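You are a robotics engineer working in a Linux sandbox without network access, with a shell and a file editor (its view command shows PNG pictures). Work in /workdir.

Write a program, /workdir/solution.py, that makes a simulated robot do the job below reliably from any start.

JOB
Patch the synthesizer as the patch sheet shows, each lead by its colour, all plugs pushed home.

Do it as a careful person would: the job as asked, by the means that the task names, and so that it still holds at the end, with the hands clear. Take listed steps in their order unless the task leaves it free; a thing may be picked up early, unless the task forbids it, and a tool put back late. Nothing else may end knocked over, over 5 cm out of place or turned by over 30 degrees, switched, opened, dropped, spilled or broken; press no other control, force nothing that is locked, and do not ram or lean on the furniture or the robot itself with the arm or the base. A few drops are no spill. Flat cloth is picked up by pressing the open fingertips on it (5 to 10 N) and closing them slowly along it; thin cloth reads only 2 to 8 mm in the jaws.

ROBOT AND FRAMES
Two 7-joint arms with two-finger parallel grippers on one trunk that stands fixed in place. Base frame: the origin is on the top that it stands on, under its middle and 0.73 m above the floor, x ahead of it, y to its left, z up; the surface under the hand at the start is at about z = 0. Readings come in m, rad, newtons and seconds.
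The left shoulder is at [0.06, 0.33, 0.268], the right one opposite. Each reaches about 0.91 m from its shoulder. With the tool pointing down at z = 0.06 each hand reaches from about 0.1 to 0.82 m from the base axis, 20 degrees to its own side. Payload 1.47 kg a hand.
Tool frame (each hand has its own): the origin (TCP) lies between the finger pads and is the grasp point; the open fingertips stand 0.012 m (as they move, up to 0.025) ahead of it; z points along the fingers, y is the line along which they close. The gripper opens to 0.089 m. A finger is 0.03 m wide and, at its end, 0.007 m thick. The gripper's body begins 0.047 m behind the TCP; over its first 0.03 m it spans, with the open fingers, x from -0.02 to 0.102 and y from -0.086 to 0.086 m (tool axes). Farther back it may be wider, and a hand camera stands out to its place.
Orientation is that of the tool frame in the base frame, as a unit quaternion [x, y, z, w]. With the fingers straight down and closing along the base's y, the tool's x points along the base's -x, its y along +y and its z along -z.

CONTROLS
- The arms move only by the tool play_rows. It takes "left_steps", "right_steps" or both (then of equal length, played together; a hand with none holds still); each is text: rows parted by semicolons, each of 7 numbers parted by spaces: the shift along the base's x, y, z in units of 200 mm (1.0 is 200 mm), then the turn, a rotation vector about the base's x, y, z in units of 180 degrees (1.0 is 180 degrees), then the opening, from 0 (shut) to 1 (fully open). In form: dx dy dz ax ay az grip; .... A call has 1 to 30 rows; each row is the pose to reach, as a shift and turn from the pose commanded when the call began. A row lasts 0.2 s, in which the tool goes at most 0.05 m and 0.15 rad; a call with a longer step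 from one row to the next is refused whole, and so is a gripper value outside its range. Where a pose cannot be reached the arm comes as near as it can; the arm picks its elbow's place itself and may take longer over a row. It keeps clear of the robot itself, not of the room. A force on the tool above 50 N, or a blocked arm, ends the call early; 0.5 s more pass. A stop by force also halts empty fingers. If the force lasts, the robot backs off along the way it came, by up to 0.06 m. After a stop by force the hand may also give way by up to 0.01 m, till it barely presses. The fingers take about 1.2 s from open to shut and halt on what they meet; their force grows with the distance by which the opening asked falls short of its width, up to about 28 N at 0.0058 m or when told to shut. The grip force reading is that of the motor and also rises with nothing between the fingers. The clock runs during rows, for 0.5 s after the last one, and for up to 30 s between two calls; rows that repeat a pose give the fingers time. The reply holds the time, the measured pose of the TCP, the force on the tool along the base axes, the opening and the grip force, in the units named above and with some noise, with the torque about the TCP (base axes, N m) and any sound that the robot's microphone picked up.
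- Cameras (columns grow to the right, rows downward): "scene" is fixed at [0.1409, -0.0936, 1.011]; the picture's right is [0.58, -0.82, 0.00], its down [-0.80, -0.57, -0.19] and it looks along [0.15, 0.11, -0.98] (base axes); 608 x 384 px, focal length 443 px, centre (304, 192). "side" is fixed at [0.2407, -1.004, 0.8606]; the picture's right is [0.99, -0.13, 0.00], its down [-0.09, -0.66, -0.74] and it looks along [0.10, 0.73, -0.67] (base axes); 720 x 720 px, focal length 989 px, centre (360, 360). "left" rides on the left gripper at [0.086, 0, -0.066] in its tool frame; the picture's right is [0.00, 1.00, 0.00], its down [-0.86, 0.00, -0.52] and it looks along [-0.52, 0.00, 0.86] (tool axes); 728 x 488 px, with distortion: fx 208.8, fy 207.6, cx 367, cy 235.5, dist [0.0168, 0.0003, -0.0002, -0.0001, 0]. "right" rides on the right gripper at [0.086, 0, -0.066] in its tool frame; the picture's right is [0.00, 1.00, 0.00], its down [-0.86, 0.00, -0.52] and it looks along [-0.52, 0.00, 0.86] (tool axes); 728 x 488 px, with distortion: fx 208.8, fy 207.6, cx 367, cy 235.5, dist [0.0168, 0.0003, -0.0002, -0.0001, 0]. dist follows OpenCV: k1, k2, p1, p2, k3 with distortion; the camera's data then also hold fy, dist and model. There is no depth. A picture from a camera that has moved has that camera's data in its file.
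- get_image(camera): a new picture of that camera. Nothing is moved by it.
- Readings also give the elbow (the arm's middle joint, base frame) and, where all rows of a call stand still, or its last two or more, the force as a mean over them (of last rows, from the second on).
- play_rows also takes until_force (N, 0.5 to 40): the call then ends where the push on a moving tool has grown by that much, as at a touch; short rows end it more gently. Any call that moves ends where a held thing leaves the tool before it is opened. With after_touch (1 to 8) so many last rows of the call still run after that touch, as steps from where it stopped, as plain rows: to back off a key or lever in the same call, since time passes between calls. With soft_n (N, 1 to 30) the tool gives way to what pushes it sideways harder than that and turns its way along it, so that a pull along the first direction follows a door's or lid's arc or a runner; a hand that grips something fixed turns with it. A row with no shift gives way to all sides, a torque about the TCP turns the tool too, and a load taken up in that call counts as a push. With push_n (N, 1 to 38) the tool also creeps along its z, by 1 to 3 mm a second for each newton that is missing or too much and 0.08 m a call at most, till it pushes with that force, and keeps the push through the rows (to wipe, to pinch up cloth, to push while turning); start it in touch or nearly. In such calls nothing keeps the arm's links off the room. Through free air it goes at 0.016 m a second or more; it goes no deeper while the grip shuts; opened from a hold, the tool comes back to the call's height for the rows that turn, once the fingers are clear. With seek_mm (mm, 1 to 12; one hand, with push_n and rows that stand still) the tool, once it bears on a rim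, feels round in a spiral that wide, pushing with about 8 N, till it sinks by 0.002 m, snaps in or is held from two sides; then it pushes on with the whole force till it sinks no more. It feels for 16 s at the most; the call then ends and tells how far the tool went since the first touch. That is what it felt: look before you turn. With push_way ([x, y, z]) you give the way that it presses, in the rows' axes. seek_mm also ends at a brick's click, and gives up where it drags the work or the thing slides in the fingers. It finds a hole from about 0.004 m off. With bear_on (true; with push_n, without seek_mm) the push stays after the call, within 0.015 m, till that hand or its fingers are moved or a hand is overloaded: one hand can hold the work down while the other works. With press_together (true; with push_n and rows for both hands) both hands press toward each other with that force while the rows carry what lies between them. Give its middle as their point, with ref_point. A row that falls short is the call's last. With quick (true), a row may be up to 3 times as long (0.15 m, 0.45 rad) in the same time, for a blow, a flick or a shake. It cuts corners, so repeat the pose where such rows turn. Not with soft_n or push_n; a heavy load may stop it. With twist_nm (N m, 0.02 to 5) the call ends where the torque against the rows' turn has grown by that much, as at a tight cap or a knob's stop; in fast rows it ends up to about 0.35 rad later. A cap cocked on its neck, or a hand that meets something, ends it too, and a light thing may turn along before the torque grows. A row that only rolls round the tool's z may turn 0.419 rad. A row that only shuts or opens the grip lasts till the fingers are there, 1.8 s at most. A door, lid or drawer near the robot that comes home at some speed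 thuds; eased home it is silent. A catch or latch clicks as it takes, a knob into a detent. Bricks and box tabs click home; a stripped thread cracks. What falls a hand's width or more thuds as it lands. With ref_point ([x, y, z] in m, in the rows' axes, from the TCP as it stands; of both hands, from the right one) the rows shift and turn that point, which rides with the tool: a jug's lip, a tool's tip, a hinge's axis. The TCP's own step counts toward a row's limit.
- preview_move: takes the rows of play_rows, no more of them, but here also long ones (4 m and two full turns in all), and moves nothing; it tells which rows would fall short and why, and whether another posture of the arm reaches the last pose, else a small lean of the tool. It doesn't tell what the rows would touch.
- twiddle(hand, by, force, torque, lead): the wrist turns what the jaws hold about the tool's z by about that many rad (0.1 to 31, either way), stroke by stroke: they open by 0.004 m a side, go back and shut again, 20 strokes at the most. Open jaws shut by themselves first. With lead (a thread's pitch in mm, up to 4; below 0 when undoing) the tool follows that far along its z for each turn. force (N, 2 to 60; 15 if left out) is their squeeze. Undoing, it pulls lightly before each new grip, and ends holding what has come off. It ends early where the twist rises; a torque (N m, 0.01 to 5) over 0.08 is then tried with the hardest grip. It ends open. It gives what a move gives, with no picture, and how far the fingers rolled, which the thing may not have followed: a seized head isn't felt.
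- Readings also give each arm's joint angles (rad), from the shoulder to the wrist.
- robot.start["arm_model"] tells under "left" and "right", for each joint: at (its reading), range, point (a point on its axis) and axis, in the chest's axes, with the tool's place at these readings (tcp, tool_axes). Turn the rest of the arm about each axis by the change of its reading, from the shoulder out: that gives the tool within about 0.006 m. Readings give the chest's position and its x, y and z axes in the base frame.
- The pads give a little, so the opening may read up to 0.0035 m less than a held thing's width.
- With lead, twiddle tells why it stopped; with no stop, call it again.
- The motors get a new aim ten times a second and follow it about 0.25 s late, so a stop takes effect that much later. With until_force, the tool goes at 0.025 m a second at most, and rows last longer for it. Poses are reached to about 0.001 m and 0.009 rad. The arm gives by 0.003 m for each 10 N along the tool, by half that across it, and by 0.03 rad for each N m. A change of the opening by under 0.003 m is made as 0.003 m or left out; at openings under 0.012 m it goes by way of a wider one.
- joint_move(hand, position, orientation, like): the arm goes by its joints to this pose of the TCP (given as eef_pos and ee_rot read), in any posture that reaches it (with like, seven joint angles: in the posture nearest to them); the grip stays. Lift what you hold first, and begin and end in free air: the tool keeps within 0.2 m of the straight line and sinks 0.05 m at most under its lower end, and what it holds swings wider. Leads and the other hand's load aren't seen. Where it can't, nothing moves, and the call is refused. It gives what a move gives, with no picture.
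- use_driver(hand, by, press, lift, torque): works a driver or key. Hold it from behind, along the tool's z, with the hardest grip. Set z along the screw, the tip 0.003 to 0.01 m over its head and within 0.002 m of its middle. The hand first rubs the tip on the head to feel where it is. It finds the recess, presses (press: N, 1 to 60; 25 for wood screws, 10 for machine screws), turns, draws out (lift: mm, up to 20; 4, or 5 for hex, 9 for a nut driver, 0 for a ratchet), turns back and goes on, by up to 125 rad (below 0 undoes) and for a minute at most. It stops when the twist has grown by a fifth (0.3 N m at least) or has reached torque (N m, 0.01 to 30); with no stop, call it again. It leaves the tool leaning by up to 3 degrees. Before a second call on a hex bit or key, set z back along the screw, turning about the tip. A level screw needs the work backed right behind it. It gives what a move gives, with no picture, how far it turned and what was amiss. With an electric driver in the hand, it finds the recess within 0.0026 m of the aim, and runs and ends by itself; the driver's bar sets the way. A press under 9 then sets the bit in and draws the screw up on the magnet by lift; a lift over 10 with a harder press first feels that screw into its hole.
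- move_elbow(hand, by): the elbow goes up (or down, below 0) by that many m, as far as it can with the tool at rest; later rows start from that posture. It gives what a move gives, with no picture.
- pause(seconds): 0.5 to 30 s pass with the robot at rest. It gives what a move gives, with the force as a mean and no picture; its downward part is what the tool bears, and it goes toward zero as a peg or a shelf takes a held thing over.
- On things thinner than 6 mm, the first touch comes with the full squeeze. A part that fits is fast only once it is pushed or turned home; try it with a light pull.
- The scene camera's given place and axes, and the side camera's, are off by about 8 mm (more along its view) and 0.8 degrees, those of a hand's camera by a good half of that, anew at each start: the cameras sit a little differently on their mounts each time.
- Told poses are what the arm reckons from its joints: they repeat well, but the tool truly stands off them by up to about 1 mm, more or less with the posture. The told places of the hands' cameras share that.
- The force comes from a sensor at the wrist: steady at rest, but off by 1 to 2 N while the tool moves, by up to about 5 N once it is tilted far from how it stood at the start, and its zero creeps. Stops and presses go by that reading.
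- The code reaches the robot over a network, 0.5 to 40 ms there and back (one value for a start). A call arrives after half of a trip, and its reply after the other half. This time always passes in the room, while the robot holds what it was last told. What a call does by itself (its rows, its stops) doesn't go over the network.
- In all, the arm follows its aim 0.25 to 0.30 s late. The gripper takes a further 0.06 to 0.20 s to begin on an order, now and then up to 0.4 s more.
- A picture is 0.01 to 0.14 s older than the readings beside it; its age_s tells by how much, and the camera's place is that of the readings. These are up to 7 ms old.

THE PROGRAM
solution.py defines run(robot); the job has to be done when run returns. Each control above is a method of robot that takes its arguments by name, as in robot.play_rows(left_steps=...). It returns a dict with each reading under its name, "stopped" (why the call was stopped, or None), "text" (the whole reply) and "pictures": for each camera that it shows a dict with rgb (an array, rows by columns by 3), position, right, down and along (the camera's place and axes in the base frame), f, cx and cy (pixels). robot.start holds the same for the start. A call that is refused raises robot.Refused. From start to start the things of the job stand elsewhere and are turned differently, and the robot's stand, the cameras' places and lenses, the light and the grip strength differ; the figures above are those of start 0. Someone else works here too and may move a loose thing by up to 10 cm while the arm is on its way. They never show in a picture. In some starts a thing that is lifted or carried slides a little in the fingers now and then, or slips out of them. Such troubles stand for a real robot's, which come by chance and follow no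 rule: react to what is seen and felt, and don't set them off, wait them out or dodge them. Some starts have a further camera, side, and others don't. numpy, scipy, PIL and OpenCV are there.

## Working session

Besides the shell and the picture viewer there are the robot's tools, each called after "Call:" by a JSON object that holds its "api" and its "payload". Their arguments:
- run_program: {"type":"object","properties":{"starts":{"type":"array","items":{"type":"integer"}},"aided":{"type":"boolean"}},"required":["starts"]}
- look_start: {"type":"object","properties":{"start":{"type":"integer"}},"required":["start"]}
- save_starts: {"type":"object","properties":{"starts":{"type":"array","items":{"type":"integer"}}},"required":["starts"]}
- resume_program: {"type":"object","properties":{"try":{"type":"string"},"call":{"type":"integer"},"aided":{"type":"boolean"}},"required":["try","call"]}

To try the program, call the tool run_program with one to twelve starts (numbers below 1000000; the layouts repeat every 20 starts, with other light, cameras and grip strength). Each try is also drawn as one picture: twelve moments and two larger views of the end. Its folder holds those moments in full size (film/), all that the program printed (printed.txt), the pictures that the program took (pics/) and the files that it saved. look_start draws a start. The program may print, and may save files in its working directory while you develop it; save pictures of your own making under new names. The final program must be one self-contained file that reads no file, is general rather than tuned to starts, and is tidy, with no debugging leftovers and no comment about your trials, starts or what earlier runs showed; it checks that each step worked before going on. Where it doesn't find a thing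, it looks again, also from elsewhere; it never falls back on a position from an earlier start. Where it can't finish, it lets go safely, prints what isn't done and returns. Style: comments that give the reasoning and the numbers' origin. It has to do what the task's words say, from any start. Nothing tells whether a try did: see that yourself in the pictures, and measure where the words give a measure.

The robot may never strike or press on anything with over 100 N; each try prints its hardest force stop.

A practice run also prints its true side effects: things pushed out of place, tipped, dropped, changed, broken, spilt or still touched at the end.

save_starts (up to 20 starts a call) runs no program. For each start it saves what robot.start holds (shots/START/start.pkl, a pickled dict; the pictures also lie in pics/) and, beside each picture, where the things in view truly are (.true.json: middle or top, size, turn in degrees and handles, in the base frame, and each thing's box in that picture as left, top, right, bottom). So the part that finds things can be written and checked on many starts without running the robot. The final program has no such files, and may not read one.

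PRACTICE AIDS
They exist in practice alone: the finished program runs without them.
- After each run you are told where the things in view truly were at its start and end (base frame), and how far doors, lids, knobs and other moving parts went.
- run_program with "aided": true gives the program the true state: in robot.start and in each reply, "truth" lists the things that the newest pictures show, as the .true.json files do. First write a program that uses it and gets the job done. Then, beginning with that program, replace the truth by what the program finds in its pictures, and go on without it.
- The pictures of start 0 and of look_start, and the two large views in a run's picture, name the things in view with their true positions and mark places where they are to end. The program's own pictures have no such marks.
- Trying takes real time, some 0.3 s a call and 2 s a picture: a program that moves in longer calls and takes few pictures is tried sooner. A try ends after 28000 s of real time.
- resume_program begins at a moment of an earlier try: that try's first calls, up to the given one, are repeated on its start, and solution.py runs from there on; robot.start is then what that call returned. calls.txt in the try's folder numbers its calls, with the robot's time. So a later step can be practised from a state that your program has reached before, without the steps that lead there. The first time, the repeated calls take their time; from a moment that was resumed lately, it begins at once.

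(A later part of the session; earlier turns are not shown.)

```bash
cd /workdir; grep -v "^left_\|^right_\|^chest" $(ls -d runs/* | tail -1)/printed.txt | cut -c1-260
```

```text
travel 2 t=2.1 [0.4  0.2  0.33] want [ 0.365 -0.39   0.     2.133 -0.     1.398 -2.777] F [-0.5, -0.1, -0.3] w 0.0888
     q [ 0.37  -0.391 -0.005  2.135  0.     1.398 -2.777] elbow [0.001, 0.353, 0.559] sw 0 gf 0.1 T [0.01, -0.08, 0.0] []
sw 0->0.2 [ 0.293  0.178 -0.     2.192  0.223  1.621 -2.939] d [-0.014  0.     0.016 -0.    -0.003 -0.001  0.003] dt 1.9 dq 1.06 fk [0.6 0.4 0.4] None
sw 0->0.2 [ 0.293  0.178 -0.     2.192  0.223  1.621 -2.939] d [-0.012  0.002  0.014 -0.003 -0.003  0.002  0.005] dt 0.8 dq 0.02 fk [ 0.2 -0.   0.1] None
sw 0->-0.3 [ 0.183  0.144 -0.001  2.234  0.14   1.626 -3.015] d [ 0.035  0.001 -0.034 -0.     0.003  0.001 -0.001] dt 0.8 dq 0.10 fk [ 0.3 -0.1  0.1] None
sw 0->-0.4 [ 0.138  0.135 -0.001  2.246  0.106  1.628 -3.047] d [ 0.054  0.001 -0.055 -0.002  0.004 -0.    -0.002] dt 0.8 dq 0.08 fk [ 0.9 -0.1  0.1] None
sw 4->4.1 [-0.386  0.145  0.488  2.254  0.031  1.626 -3.025] d [ 0.004  0.005 -0.005 -0.003 -0.001  0.002 -0.001] dt 1.3 dq 0.58 fk [ 0.2  0.5 -0.1] None
sw 4->3.8 [-0.399  0.146  0.487  2.254 -0.035  1.635 -2.971] d [ 0.019 -0.003 -0.021  0.001  0.004 -0.003 -0.005] dt 0.8 dq 0.07 fk [0.1 0.2 0.1] None
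sw 0->0.2 [ 0.079  0.129 -0.001  2.255  0.005  1.634 -3.024] d [-0.02   0.004  0.022 -0.004 -0.003  0.001  0.005] dt 1.3 dq 0.47 fk [0.7 0.1 0.3] None
sw -5->-4.4 [ 0.658  0.161 -0.56   2.249  0.023  1.641 -3.005] d [-0.051 -0.006  0.054  0.001 -0.006  0.     0.01 ] dt 1.3 dq 0.60 fk [-0.2 -0.1 -0. ] None
sw 10->9.6 [-0.828  0.212  0.93   2.253 -0.094  1.641 -2.892] d [ 0.037 -0.003 -0.036 -0.003  0.001  0.003 -0.002] dt 2.3 dq 1.44 fk [0.1 0.2 0.3] None
sw -10->-9.2 [ 1.032  0.246 -0.77   2.184  0.323  1.664 -3.065] d [-0.044 -0.007  0.046 -0.002 -0.009 -0.002  0.009] dt 2.9 dq 1.82 fk [-0.  -0.4  0.1] None
0.31 0 0 sw 0->-0.4 [ 1.226 -0.247  0.     2.604 -1.001  0.802 -1.183] d [-0.027  0.003  0.028 -0.002  0.006 -0.001  0.001] dt 2.8 dq 1.87 fk [ 0.3 -0.4  0. ] None
0.31 0 -30 sw 0->-0.1 [ 1.292 -0.019  0.008  2.326 -0.744  1.165 -0.896] d [-0.091 -0.002  0.091  0.001  0.    -0.001 -0.001] dt 1.1 dq 0.36 fk [ 0.3 -0.5  0.5] None
0.31 -0.1 -30 sw 0->-1.2 [ 1.207 -0.343  0.     2.655 -0.786  1.113 -0.947] d [-0.06   0.003  0.059 -0.     0.015 -0.013 -0.013] dt 1.9 dq 0.33 fk [-0.1 -0.3 -0.5] None
0.26 -0.1 -30 sw 0->-0.6 [ 1.379 -0.391  0.     2.684 -0.705  1.215 -0.859] d [-0.025 -0.002  0.024  0.     0.005 -0.005 -0.01 ] dt 1.7 dq 0.23 fk [-0.   0.2  0.4] None
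0.26 -0.1 0 sw 0->-0.9 [ 1.328 -0.729  0.     2.956 -0.883  0.94  -1.26 ] d [-0.022 -0.011  0.019  0.006  0.012 -0.013 -0.016] dt 1.2 dq 0.39 fk [0.1 0.2 0.7] None
0.26 -0.2 -45 sw 0->-1.0 [ 1.26  -0.662  0.     2.863 -0.625  1.355 -0.826] d [-0.024 -0.001  0.024  0.005  0.005 -0.009 -0.005] dt 1.2 dq 0.45 fk [ 0.4 -0.9 -0.1] None
0.26 -0.2 -20 sw 0->0.1 [ 1.33  -1.045  0.     3.078 -0.728  1.288 -1.186] d [-0.002 -0.006 -0.002  0.001 -0.002 -0.    -0.011] dt 1.2 dq 0.38 fk [0.3 0.2 0.4] None
0.26 0 0 sw 0->-0.7 [ 1.393 -0.289  0.     2.632 -0.932  0.908 -1.109] d [-0.042  0.003  0.042 -0.002  0.01  -0.004 -0.006] dt 1.6 dq 0.76 fk [-0.1 -0.1 -0. ] None
0.26 0.1 0 sw 0->0.2 [ 1.44   0.035  0.     2.29  -0.904  0.946 -1.1  ] d [-0.091  0.002  0.093 -0.002  0.     0.003 -0.005] dt 1.1 dq 0.34 fk [-0.8  0.2 -0.5] None
0.26 0.1 30 sw 0->-0.1 [ 1.273 -0.129  0.001  2.519 -1.182  0.494 -1.385] d [-0.016  0.002  0.015 -0.002  0.011 -0.002 -0.013] dt 1.2 dq 0.46 fk [-0.2 -0.1 -0.8] None
0.26 0.1 -30 sw 0->0.6 [ 1.464  0.254 -0.     1.972 -0.654  1.307 -0.849] d [-0.033 -0.001  0.037  0.002 -0.011  0.002  0.006] dt 1.7 dq 0.82 fk [-0.6  0.4 -0.1] None
0.26 0.1 -30 sw 15->14.4 [ 0.752  0.354  0.8    1.948 -0.848  1.455 -0.718] d [ 0.012 -0.008 -0.018  0.002  0.008 -0.008 -0.006] dt 1.5 dq 0.76 fk [ 0.7 -0.7 -0.2] None
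0.26 0.1 -30 sw -15->-12.9 [ 2.206  0.349 -0.819  1.994 -0.431  1.193 -1.012] d [-0.075 -0.021  0.084 -0.006 -0.032  0.017  0.024] dt 2.5 dq 1.60 fk [0.5 0.  0.4] None
0.31 0 0 sw 15->17.6 [-1.079  0.347  2.359  2.579 -1.186  1.014 -1.069] d [ 0.086  0.033 -0.074 -0.001 -0.03   0.038  0.015] dt 4.2 dq 3.21 fk [-0.1  0.2  0.3] None
0.31 0 0 sw -15->-57.1 [ 3.575  0.358 -2.379  2.639 -0.731  0.619 -1.37 ] d [-0.526  0.632  0.628  0.017  1.316 -0.062 -0.955] dt 6.2 dq 4.66 fk [ 0.3 -0.2  0.2] None
clock: 47.4
right hand would fall short: row 2, 3 (row 2: the arm would meet the robot's body; short by 0.054 m and 0.0 rad; no clear posture reaches the last pose from here; it does with the tool turned by [-0.401, 0.0, -0.332] rad about the base axes)
```

```bash
cd /workdir; ls; ls dev runs mine | head -100; cat dev/base0.py dev/kin.py dev/base1.py
```

```text
dev
mine
mont.py
pics
runs
shots
solution.py
start0
dev:
base0.py
base1.py
e1.py
e2.py
e3.py
e4.py
k1.py
k2.py
kin.py
m1.py
m2.py
m3.py
m4.py
m5.py
m6.py
pp.py

mine:
cal0.pkl
scene_0.png
scene_10.png
z.png
z2.png

runs:
002_start0
003_start0
004_start0
005_start0
007_start0
import time, pickle
import numpy as np, cv2
from scipy.spatial.transform import Rotation as Rot

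DOWN = np.diag([-1.0, 1.0, -1.0])
def rz(a): return Rot.from_euler('z', a, degrees=True).as_matrix()
def ry(a): return Rot.from_euler('y', a, degrees=True).as_matrix()
def rx(a): return Rot.from_euler('x', a, degrees=True).as_matrix()

class Rig:
    def __init__(s, robot):
        s.robot = robot; s.last = robot.start
        s.grip = {h: min(1.0, robot.start[h+'_gripper_width']/0.089) for h in ('left','right')}
        s.shots = []
    def pose(s, h):
        return np.array(s.last[h+'_eef_pos']), Rot.from_quat(s.last[h+'_ee_rot']).as_matrix()
    def rows(s, h, p, R, grip, step=0.035, turn=0.12, hold=0):
        p0, R0 = s.pose(h)
        d = np.asarray(p)-p0; w = Rot.from_matrix(R@R0.T).as_rotvec()
        n = max(1, int(np.ceil(max(np.linalg.norm(d)/step, np.linalg.norm(w)/turn))))
        n = min(n, 30-hold)
        fr = [(i+1)/n for i in range(n)] + [1.0]*hold
        return '; '.join(' '.join('%.5f' % v for v in [*(d*f/0.2), *(w*f/np.pi), grip]) for f in fr)
    def move(s, h, p=None, R=None, grip=None, step=0.035, turn=0.12, hold=0, **kw):
        p0, R0 = s.pose(h)
        p = p0 if p is None else np.asarray(p, float); R = R0 if R is None else R
        if grip is not None: s.grip[h] = grip
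        t = time.time()
        s.last = s.robot.play_rows(**{h+'_steps': s.rows(h, p, R, s.grip[h], step, turn, hold)}, **kw)
        p1, R1 = s.pose(h)
        print('move %s t=%.1f (%.1fs) at %s err %s rot %.3f F %s w %.4f stop %s' % (h, s.last['clock'], time.time()-t, p1.round(4), ((p1-p)*1000).round(1), Rot.from_matrix(R1@R.T).magnitude(), s.last[h+'_wrist_force'], s.last[h+'_gripper_width'], s.last['stopped']))
        return s.last
    def look(s, cam, tag=''):
        t = time.time()
        r = s.robot.get_image(camera=cam)
        pic = r['pictures'][cam]
        s.shots.append(dict(tag=tag, cam=cam, pic=pic, poses={h: s.pose(h) for h in ('left','right')}, truth=r.get('truth'), widths={h: s.last[h+'_gripper_width'] for h in ('left','right')}))
        print('look', len(s.shots)-1, cam, tag, '%.1fs' % (time.time()-t))
        return r
    def save(s):
        pickle.dump(s.shots, open('shots.pkl','wb'))
class Arm:
    def __init__(s, start, h):
        m = start['arm_model'][h]
        C = np.array(start['chest axes']).T; c = np.array(start['chest position'])
        s.q0 = np.array(m['at']); s.range = np.array(m['range'])
        s.point = np.array(m['point'])@C.T + c; s.axis = np.array(m['axis'])@C.T
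        s.axis /= np.linalg.norm(s.axis, axis=1)[:, None]
        s.tcp = C@np.array(m['tcp']) + c
        s.R = Rot.from_matrix(C@np.array(m['tool_axes']).T).as_matrix()
        s.K = np.array([[[0,-a[2],a[1]],[a[2],0,-a[0]],[-a[1],a[0],0]] for a in s.axis])
        s.K2 = s.K@s.K
        s.side = 1 if h == 'left' else -1
    def fk(s, q):
        d = np.asarray(q)-s.q0
        Rs = np.eye(3) + np.sin(d)[:,None,None]*s.K + (1-np.cos(d))[:,None,None]*s.K2
        R = np.eye(3); t = np.zeros(3); P = np.empty((7,3)); A = np.empty((7,3))
        for i in range(7):
            P[i] = R@s.point[i]+t; A[i] = R@s.axis[i]
            t = t + R@(s.point[i]-Rs[i]@s.point[i]); R = R@Rs[i]
        return R@s.tcp+t, R@s.R, P, A
    def swivel(s, P):
        u = P[4]-P[1]; u = u/np.linalg.norm(u)
        up = np.array([0,0,1.])-u[2]*u; up /= np.linalg.norm(up)
        out = np.cross(up, u)*s.side
        e = P[3]-P[1]
        return np.arctan2(e@out, e@up)
    def ik(s, p, R, q, sw=None):
        q = np.array(q, float)
        for it in range(60):
            p1, R1, P, A = s.fk(q)
            e = np.r_[p-p1, 0.3*cv2.Rodrigues(R@R1.T)[0].ravel()]
            J = np.vstack([np.cross(A, p1-P).T, 0.3*A.T])
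            if sw is not None:
                s0 = s.swivel(P); g = np.zeros(7)
                for i in range(4):
                    P2 = P.copy(); P2[i+1:] += 1e-5*np.cross(A[i], P[i+1:]-P[i]); g[i] = (s.swivel(P2)-s0)/1e-5
                e = np.r_[e, 0.2*(sw-s0)]; J = np.vstack([J, 0.2*g])
            if np.abs(e).max() < 2e-5: return q
            dq = J.T@np.linalg.solve(J@J.T+1e-5*np.eye(len(e)), e)
            q += dq/max(1, np.abs(dq).max()/0.3)
        return None
np.set_printoptions(precision=3,suppress=True,linewidth=200)
class Rig2(Rig):
    def __init__(s, robot):
        super().__init__(robot)
        s.arm = {h: Arm(robot.start, h) for h in ('left','right')}
    def q(s,h): return np.array(s.last[h+'_joint angles'])
    def info(s,h):
        a=s.arm[h]; P=a.fk(s.q(h))[2]
        extra=[l for l in s.last['text'].split('\n') if not l.startswith(('left_','right_','chest','clock')) and 'joints allow' not in l]
        print('     q',s.q(h),'elbow',s.last[h+'_elbow'],'sw %.0f'%np.degrees(a.swivel(P)),'gf',s.last[h+'_gripper_force'],'T',s.last[h+'_torque'],extra)
    def move(s,h,*a,**k):
        r=super().move(h,*a,**k); s.info(h); return r
    def jmove(s,h,p,R,sw,seed=None):
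        a=s.arm[h]
        q=a.ik(np.array(p),R,s.q(h) if seed is None else seed,np.radians(sw))
        t=time.time()
        s.last=s.robot.joint_move(hand=h,position=[float(v) for v in p],orientation=[float(v) for v in Rot.from_matrix(R).as_quat()],like=[float(v) for v in q])
        p1,R1=s.pose(h)
        print('jmove',h,'t=%.1f (%.1f)'%(s.last['clock'],time.time()-t),p1,'err',((p1-p)*1000).round(1),'want',q,s.last['stopped']); s.info(h)
    def truth(s,name):
        r=s.robot.preview_move(left_steps='0 0 0 0 0 0 1')
        return [t for t in r['truth'] if name in t['name']]
CORNER=np.array([-0.015,0,0.025])
class Rig3(Rig2):
    quiet=False
    def move(s,h,*a,**k):
        r=super().move(h,*a,**k)
        if r['stopped'] and 'blocked' in r['stopped']:
            s.save(); raise RuntimeError(r['stopped'])
        return r
    def travel(s,h,p,R,sw,hop=0.08,ang=0.5):
        a=s.arm[h]; p0,R0=s.pose(h); q=s.q(h); sw0=np.degrees(a.swivel(a.fk(q)[2]))
        w=Rot.from_matrix(R@R0.T).as_rotvec(); p=np.array(p,float)
        n=int(np.ceil(max(np.linalg.norm(p-p0)/hop,np.linalg.norm(w)/ang,1e-3)))
        for i in range(1,n+1):
            for k in range(1,6):
                f=(i-1+k/5)/n; pi=p0+(p-p0)*f; Ri=Rot.from_rotvec(w*f).as_matrix()@R0
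                q=a.ik(pi,Ri,q,np.radians(sw0+(sw-sw0)*f))
            s.last=s.robot.joint_move(hand=h,position=[float(v) for v in pi],orientation=[float(v) for v in Rot.from_matrix(Ri).as_quat()],like=[float(v) for v in q])
            if s.last['stopped']: s.info(h); s.save(); raise RuntimeError(s.last['stopped'])
        print('travel',n,'t=%.1f'%s.last['clock'],s.pose(h)[0],'want',q,'F',s.last[h+'_wrist_force'],'w',s.last[h+'_gripper_width']); s.info(h)
    def plugs(s,colour):
        for t in s.truth(colour+' synthesizer plug'): print('   TRUE',t['centre'],t['yaw'],t['tilt'],t['foot_top_z'])
```

```bash
cd /workdir; cat dev/e3.py; echo ------; cat dev/m1.py; echo -----; cat dev/m3.py
```

```text
def run(robot):
    g = Rig3(robot); h='right'
    g.grip[h]=0.3
    p,R=g.pose(h); g.plugs('yellow')
    J=np.array([0.3638,0.0518,0.0665])
    FRONT=np.array([0.015,0,0.025])
    g.move(h,p+[0,0,0.04],R,step=0.01)
    t=J+[0,0,0.047]-R@FRONT
    g.move(h,t,R,step=0.01,hold=2); g.look(h); g.look('side')
    g.move(h,t,R,grip=0.0105/0.089,hold=5); g.look(h); g.look('side')
    for f in (4,12,12,10):
        g.move(h,J+[0,0,0.028]-R@FRONT,R,step=0.001,until_force=f); p1,R1=g.pose(h); print('corner',(p1+R1@FRONT-J)*1000); g.plugs('yellow')
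    g.look(h); g.look('side')
    g.move(h,t,R,step=0.005); g.move(h,grip=0.3,hold=4)
    g.move(h,t-0.04*R[:,2],R,step=0.01)
    g.travel(h,[0.33,-0.1,0.3],DOWN,20)
    # outline pictures: the tool's axes square to the side camera
    pic=robot.start['pictures'].get('side') or g.shots[-1]['pic']
    z=pic['down']; v=pic['along']
    for tag,x in (('xz',-pic['right']),('yz',v)):
        Rg=Rot.from_matrix(np.c_[x,np.cross(z,x),z]).as_matrix()
        try:
            g.jmove(h,[0.33,-0.3,0.2],Rg,20); g.look('side',tag)
            g.move(h,grip=0.17,hold=4); g.look('side',tag); g.move(h,grip=0.3,hold=4)
        except robot.Refused as e: print(e)
    g.save()
------
import pickle, numpy as np, cv2
S=pickle.load(open('runs/002_start0/shots.pkl','rb'))
def proj(pic,P):
    P=np.atleast_2d(P)-pic['position']
    x=P@pic['right']/(P@pic['along']); y=P@pic['down']/(P@pic['along'])
    if 'dist' in pic:
        k1,k2,p1,p2,k3=pic['dist']; r2=x*x+y*y; c=1+k1*r2+k2*r2*r2+k3*r2**3
        x,y=x*c+2*p1*x*y+p2*(r2+2*x*x), y*c+p1*(r2+2*y*y)+2*p2*x*y
    return np.c_[pic['cx']+pic['f']*x,pic['cy']+pic.get('fy',pic['f'])*y]
def ortho(pic,o,u,v,ur,vr,res):
    a=np.arange(ur[0],ur[1],res); b=np.arange(vr[0],vr[1],res)
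    A,B=np.meshgrid(a,b); P=np.asarray(o)+A[...,None]*np.asarray(u)+B[...,None]*np.asarray(v)
    q=proj(pic,P.reshape(-1,3)).reshape(*A.shape,2).astype(np.float32)
    return cv2.remap(pic['rgb'],q[...,0],q[...,1],cv2.INTER_CUBIC)
def grid(im,ur,vr,res,step):
    im=im.copy()
    for a in np.arange(np.ceil(ur[0]/step)*step,ur[1],step):
        x=int(round((a-ur[0])/res)); cv2.line(im,(x,0),(x,im.shape[0]),(0,120,255),1); cv2.putText(im,'%d'%round(a*1000),(x+2,12),0,0.4,(0,255,255))
    for a in np.arange(np.ceil(vr[0]/step)*step,vr[1],step):
        x=int(round((a-vr[0])/res)); cv2.line(im,(0,x),(im.shape[1],x),(0,120,255),1); cv2.putText(im,'%d'%round(a*1000),(2,x-2),0,0.4,(0,255,255))
    return im
if __name__=='__main__':
    s=S[8]; p,R=s['poses']['left']
    ur=(-0.13,0.1); vr=(-0.2,0.04)
    a=ortho(s['pic'],p,R[:,0],R[:,2],ur,vr,0.0004); a=cv2.convertScaleAbs(a,alpha=1.6)
    ur2=(-0.08,0.13)
    a=grid(cv2.convertScaleAbs(ortho(s['pic'],p,R[:,0],R[:,2],ur2,vr,0.0004),alpha=1.6),ur2,vr,0.0004,0.02)
    s=S[6]
    ur=(0.1,0.35); vr=(0.2,0.44)
    b=grid(ortho(s['pic'],[0,0,0.0165],[0,1,0],[1,0,0],ur,vr,0.0004),ur,vr,0.0004,0.02)
    n=min(len(a),len(b))
    cv2.imwrite('mine/z.png',np.hstack([a[:n],b[:n]])[...,::-1])
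    # wall: table's left edge and the casing, from the side picture
    pic=S[8]['pic']
    def ray(pic,u,v,z):
        d=pic['along']+(u-pic['cx'])/pic['f']*pic['right']+(v-pic['cy'])/pic['f']*pic['down']
        return pic['position']+d*(z-pic['position'][2])/d[2]
    for uv in [(70,160),(160,153),(208,150),(540,129),(710,655),(220,710)]: print(uv,ray(pic,*uv,0).round(3))
-----
import sys; sys.path.insert(0,'dev')
from m1 import *
from scipy.optimize import least_squares
from scipy.spatial.transform import Rotation as Rot
np.set_printoptions(precision=4,suppress=True,linewidth=200)
res=0.0004
def ringk(res,ri=0.0040,ro=0.0086):
    n=int(0.012/res); y,x=np.mgrid[-n:n+1,-n:n+1]*res; r=np.hypot(x,y)
    k=np.clip((r-ri)/0.001+.5,0,1)*np.clip((ro-r)/0.001+.5,0,1); m=r<0.0115
    return k.astype(np.float32),m.astype(np.float32)
obs=[]
z0=0.06
J0=np.array([[0.37+dx,-0.023+0.125-0.05*i,z0] for dx in (-0.058,-0.005) for i in range(6)])
k,m=ringk(res)
for vi in [0,1,2,3,4,6]:
    pic=S[vi]['pic']
    for j,P in enumerate(J0):
        q=proj(pic,P)[0]
        if not(10<q[0]<718 and 10<q[1]<478): continue
        im=ortho(pic,P,[1,0,0],[0,1,0],(-0.024,0.024),(-0.024,0.024),res).astype(np.float32).mean(2)
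        c=cv2.matchTemplate(im,k,cv2.TM_CCOEFF_NORMED,mask=m); c[~np.isfinite(c)]=0
        _,v,_,(x,y)=cv2.minMaxLoc(c)
        if v<0.75 or min(x,y)<1 or max(x,y)>=len(c)-1: print('miss',vi,j,round(v,2)); continue
        dx=0.5*(c[y,x-1]-c[y,x+1])/(c[y,x-1]-2*c[y,x]+c[y,x+1]); dy=0.5*(c[y-1,x]-c[y+1,x])/(c[y-1,x]-2*c[y,x]+c[y+1,x])
        n=len(k)//2
        Q=P+[-0.024+(x+dx+n)*res,-0.024+(y+dy+n)*res,0]
        obs.append((vi,j,proj(pic,Q)[0],v))
def cal(pic,c):
    R=np.array([pic['right'],pic['down'],pic['along']]).T
    R2=R@Rot.from_rotvec(c[3:6]).as_matrix(); p=dict(pic); p['position']=pic['position']+R@c[:3]
    p['right'],p['down'],p['along']=R2.T; p['f']=pic['f']*(1+c[6]); p['fy']=pic['fy']*(1+c[6]); return p
def f(x):
    J=x[7:].reshape(12,3)
    return np.concatenate([proj(cal(S[vi]['pic'],x[:7]),J[j])[0]-uv for vi,j,uv,v in obs]+[x[6:7]*W])
for W in (1e4,1):
    r=least_squares(f,np.r_[np.zeros(7),J0.ravel()],x_scale=0.001)
    print(len(obs),'rms',np.sqrt(np.mean(r.fun**2)),r.x[:7]); print(r.x[7:].reshape(12,3))
    for vi in [0,1,2,3,4,6]: 
        e=np.array([r.fun[2*i:2*i+2] for i,o in enumerate(obs) if o[0]==vi]); print(vi,len(e),e.mean(0),e.std(0), np.mean([o[3] for o in obs if o[0]==vi]))
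    if W>1: best=r.x
pickle.dump(best[:7],open('mine/cal0.pkl','wb'))
pic=cal(S[1]['pic'],best[:7]); z=best[7:].reshape(12,3)[:,2].mean()
ur=(-0.2,0.16); vr=(0.26,0.48)
a=grid(ortho(pic,[0,0,z],[0,1,0],[1,0,0],ur,vr,0.0003),ur,vr,0.0003,0.02)
cv2.imwrite('mine/z.png',a[...,::-1])
```

View /workdir/start0/pics/000_side.png

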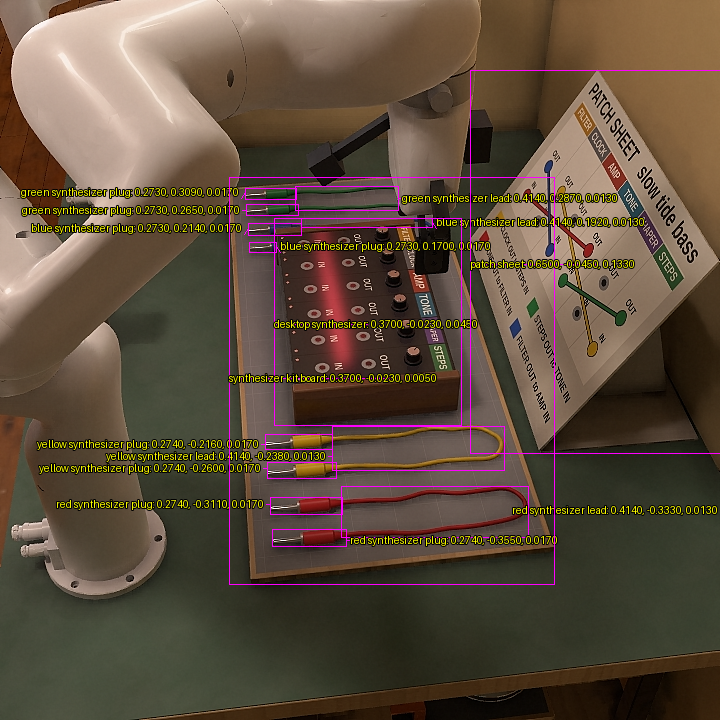

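```bash
cd /workdir; ls runs/002_start0 runs/002_start0/pics runs/004_start0/pics; cat shots/0/pics/000_scene.true.json | head -80; cat dev/e2.py; cat dev/m6.py
```

```text
runs/002_start0:
calls.txt
film
film.png
pics
printed.txt
shots.pkl
solution.py

runs/002_start0/pics:
000_left.json
000_left.png
000_right.json
000_right.png
000_scene.json
000_scene.png
000_side.json
000_side.png
003_left.json
003_left.png
006_left.json
006_left.png
008_left.json
008_left.png
011_left.json
011_left.png
013_left.json
013_left.png
015_left.json
015_left.png
019_left.json
019_left.png
023_right.json
023_right.png
024_side.json
024_side.png
027_right.json
027_right.png
028_side.json
028_side.png

runs/004_start0/pics:
000_left.json
000_left.png
000_right.json
000_right.png
000_scene.json
000_scene.png
000_side.json
000_side.png
010_right.json
010_right.png
013_side.json
013_side.png
015_right.json
015_right.png
019_right.json
019_right.png
023_side.json
023_side.png
029_side.json
029_side.png
033_side.json
033_side.png
034_right.json
034_right.png
037_right.json
037_right.png
060_right.json
060_right.png
061_side.json
061_side.png
066_right.json
066_right.png
069_side.json
069_side.png
084_right.json
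084_right.png
087_side.json
087_side.png
089_right.json
089_right.png
093_right.json
093_right.png
097_side.json
097_side.png
102_side.json
102_side.png
105_side.json
105_side.png
106_right.json
106_right.png
108_right.json
108_right.png
132_right.json
132_right.png
133_side.json
133_side.png
138_right.json
138_right.png
141_side.json
141_side.png
{"time_s": 0.0, "things": [{"name": "yellow synthesizer lead", "centre": [0.414, -0.238, 0.013], "corners": [[0.312, -0.216, 0.016], [0.312, -0.26, 0.016], [0.498, -0.26, 0.012], [0.495, -0.221, 0.012]], "top_z": 0.017, "box": [395, 179, 456, 255]}, {"name": "yellow synthesizer plug", "centre": [0.274, -0.216, 0.017], "size": [0.015, 0.015, 0.078], "yaw": -90.0, "tilt": 90, "foot_top_z": [0.009, 0.024], "box": [376, 243, 397, 273]}, {"name": "yellow synthesizer plug", "centre": [0.274, -0.26, 0.017], "size": [0.015, 0.015, 0.078], "yaw": -90.0, "tilt": 90, "foot_top_z": [0.009, 0.024], "box": [393, 254, 413, 284]}, {"name": "green synthesizer lead", "centre": [0.414, 0.287, 0.013], "corners": [[0.311, 0.309, 0.016], [0.311, 0.265, 0.016], [0.503, 0.269, 0.012], [0.504, 0.298, 0.012]], "top_z": 0.017, "box": [210, 61, 266, 128]}, {"name": "green synthesizer plug", "centre": [0.273, 0.309, 0.017], "size": [0.015, 0.015, 0.078], "yaw": -90.0, "tilt": 90, "foot_top_z": [0.009, 0.024], "box": [190, 117, 211, 144]}, {"name": "green synthesizer plug", "centre": [0.273, 0.265, 0.017], "size": [0.015, 0.015, 0.078], "yaw": -90.0, "tilt": 90, "foot_top_z": [0.009, 0.024], "box": [205, 127, 226, 154]}, {"name": "red synthesizer lead", "centre": [0.414, -0.333, 0.013], "corners": [[0.312, -0.311, 0.016], [0.312, -0.355, 0.016], [0.507, -0.346, 0.012], [0.504, -0.314, 0.012]], "top_z": 0.017, "box": [431, 213, 489, 280]}, {"name": "red synthesizer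 plug", "centre": [0.274, -0.311, 0.017], "size": [0.015, 0.015, 0.078], "yaw": -90.0, "tilt": 90, "foot_top_z": [0.009, 0.024], "box": [412, 267, 433, 298]}, {"name": "red synthesizer plug", "centre": [0.274, -0.355, 0.017], "size": [0.015, 0.015, 0.078], "yaw": -90.0, "tilt": 90, "foot_top_z": [0.009, 0.024], "box": [429, 279, 450, 310]}, {"name": "blue synthesizer lead", "centre": [0.414, 0.192, 0.013], "corners": [[0.311, 0.214, 0.016], [0.311, 0.17, 0.016], [0.501, 0.177, 0.012], [0.497, 0.213, 0.012]], "top_z": 0.017, "box": [242, 85, 298, 150]}, {"name": "blue synthesizer plug", "centre": [0.273, 0.214, 0.017], "size": [0.015, 0.015, 0.078], "yaw": -90.0, "tilt": 90, "foot_top_z": [0.009, 0.024], "box": [222, 139, 243, 166]}, {"name": "blue synthesizer plug", "centre": [0.273, 0.17, 0.017], "size": [0.015, 0.015, 0.078], "yaw": -90.0, "tilt": 90, "foot_top_z": [0.009, 0.024], "box": [237, 149, 258, 177]}, {"name": "desktop synthesizer", "centre": [0.37, -0.023, 0.045], "size": [0.328, 0.196, 0.072], "yaw": -90.0, "tilt": 0, "foot_top_z": [0.009, 0.081], "box": [255, 99, 427, 251]}, {"name": "synthesizer kit board", "centre": [0.37, -0.023, 0.005], "size": [0.74, 0.32, 0.009], "yaw": -90.0, "tilt": 0, "foot_top_z": [0.0, 0.009], "box": [173, 61, 502, 329]}, {"name": "patch sheet", "centre": [0.65, -0.045, 0.133], "size": [0.42, 0.193, 0.265], "yaw": -91.0, "tilt": 0, "foot_top_z": [0.0, 0.265], "box": [327, 0, 556, 153]}]}def run(robot):
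    g = Rig3(robot); h='right'
    g.travel('left',[0.40,0.2,0.33],DOWN,0)
    seed=np.array([-0.6,0.4,0.7,2.3,0,1.25,-2.8])
    beta=50
    def cycle(col, c, jack, first=False):
        Rp=ry(beta)@DOWN
        corner=np.array([c[0]+0.0175,c[1],0.010])
        p=corner-Rp@CORNER
        if first: g.jmove(h,p+[0,0,0.2],Rp,20,seed)
        else: g.travel(h,p+[0,0,0.2],Rp,25)
        g.move(h,grip=0.34,hold=5)
        g.travel(h,p+[0,0,0.05],Rp,25)
        g.move(h,p+[0,0,0.01],Rp,step=0.02); g.look(h,'pre')
        g.move(h,p-[0,0,0.004],Rp,step=0.002,until_force=3)
        p1,_=g.pose(h); print('corner at touch',(p1+g.pose(h)[1]@CORNER)*1000)
        g.move(h,[p[0],p[1],p1[2]+0.0012],Rp,hold=1)
        g.look('side')
        g.move(h,grip=0.0,hold=3)
        g.look(h,'held'); g.plugs(col)
        p1,R1=g.pose(h)
        tip=R1.T@(np.array([c[0]-0.039,c[1],0.0165])-p1); print('tip in tool',tip*1000)
        g.move(h,p1+[0,0,0.04],Rp,step=0.02); g.look(h,'lifted'); g.plugs(col)
        g.travel(h,p1+[0,0,0.15],Rp,25); g.look('side'); g.plugs(col)
        Ri=rz(-20)@ry(beta-90)@DOWN
        pj=np.array(jack)-Ri@tip
        mid=(p1+pj)/2; mid[2]=0.19
        g.travel(h,mid,rz(-10)@DOWN,20); g.look('side')
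        g.travel(h,pj+[0,0,0.05],Ri,15); g.look('side'); g.look(h,'above')
        g.move(h,pj+[0,0,0.004],Ri,step=0.02,hold=2); g.look(h,'near'); g.plugs(col)
        for i in range(1,19):
            g.move(h,pj+[0,0,0.004-0.002*i],Ri,hold=2)
            if g.last[h+'_wrist_force'][2]>25: break
        g.look(h,'in'); g.look('side'); g.plugs(col)
        g.move(h,grip=0.3,hold=4)
        p1,R1=g.pose(h)
        g.move(h,p1-0.04*R1[:,2],step=0.01); g.look(h,'out')
        g.travel(h,g.pose(h)[0]+[0,0,0.1],Ri,15); g.look('side'); g.plugs(col)
    cycle('yellow',[0.274,-0.26],[0.3638,0.0518,0.0665],True)
    cycle('red',[0.274,-0.355],[0.3638,-0.0483,0.0665])
    g.save()
import sys,os,json; sys.path.insert(0,'dev')
from m1 import *
np.set_printoptions(precision=2,suppress=True,linewidth=200)
D={}
def hs(c):
    c=np.float32(c).reshape(1,1,3); h=cv2.cvtColor(c/255,cv2.COLOR_RGB2HSV)[0,0]; return [(h[0]+40)%360-40,h[1],h[2]]
for s in sorted(map(int,os.listdir('shots'))):
    if s%20 in (7,9,5): continue
    st=pickle.load(open(f'shots/{s}/start.pkl','rb'))
    T=json.load(open(f'shots/{s}/pics/000_scene.true.json'))['things']
    c=np.array([t for t in T if t['name']=='desktop synthesizer'][0]['centre']); c[2]=0
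    for h in ('left','right'):
        pic=st['pictures'][h]; sg=1 if h=='left' else -1
        def samp(x,y,z,r=0.004,best=False):
            q=proj(pic,c+[x,sg*y,z])[0]
            if not (5<q[0]<720 and 5<q[1]<270): return None
            a=ortho(pic,c+[x,sg*y,z],[1,0,0],[0,1,0],(-r,r),(-r,r),0.001).reshape(-1,3).astype(float)
            if best:
                sat=a.max(1)-a.min(1); a=a[sat>=np.quantile(sat,0.85)]
            return np.median(a,0)
        grey=samp(0,0.262,0.009)
        if grey is None: continue
        wb=grey.mean()/grey
        D.setdefault('grey',[]).append(hs(grey)+list(wb))
        for name,a in {('blue' if sg>0 else 'yellow'):(-0.088,0.237,0.02,0.01,True),('green' if sg>0 else 'red'):(-0.088,0.288,0.02,0.01,True),'table':(0,0.42,0),'edge':(0,0.367,0.009,0.012,True),'cheek':(0,0.157,0.07,0.012,True),'panel':(-0.03,0.1,0.066),**({'wall':(0.2,0.7,0.1)} if sg>0 else {})}.items():
            v=samp(*a)
            if v is not None: D.setdefault(name,[]).append(hs(v)+hs(v*wb))
for k,v in D.items():
    v=np.array(v); print(k,len(v),'\n  min',v.min(0),'\n  med',np.median(v,0),'\n  max',v.max(0))
```

```bash
cd /workdir; cat > dev/v1.py <<'E'
import pickle,cv2,numpy as np
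S=pickle.load(open('runs/004_start0/shots.pkl','rb'))
print([(i,s['cam'],s['tag']) for i,s in enumerate(S)])
ims=[S[i]['pic']['rgb'] for i in (0,2,7,8)]
cv2.imwrite('mine/z.png',np.vstack([np.hstack(ims[:2]),np.hstack(ims[2:])])[...,::-1])
E
python3 dev/v1.py
```

```text
[(0, 'right', 'pre'), (1, 'side', ''), (2, 'right', 'held'), (3, 'right', 'lifted'), (4, 'side', ''), (5, 'side', ''), (6, 'side', ''), (7, 'right', 'above'), (8, 'right', 'near'), (9, 'right', 'in'), (10, 'side', ''), (11, 'right', 'out'), (12, 'side', ''), (13, 'right', 'pre'), (14, 'side', ''), (15, 'right', 'held'), (16, 'right', 'lifted'), (17, 'side', ''), (18, 'side', ''), (19, 'side', ''), (20, 'right', 'above'), (21, 'right', 'near'), (22, 'right', 'in'), (23, 'side', ''), (24, 'right', 'out'), (25, 'side', '')]
```

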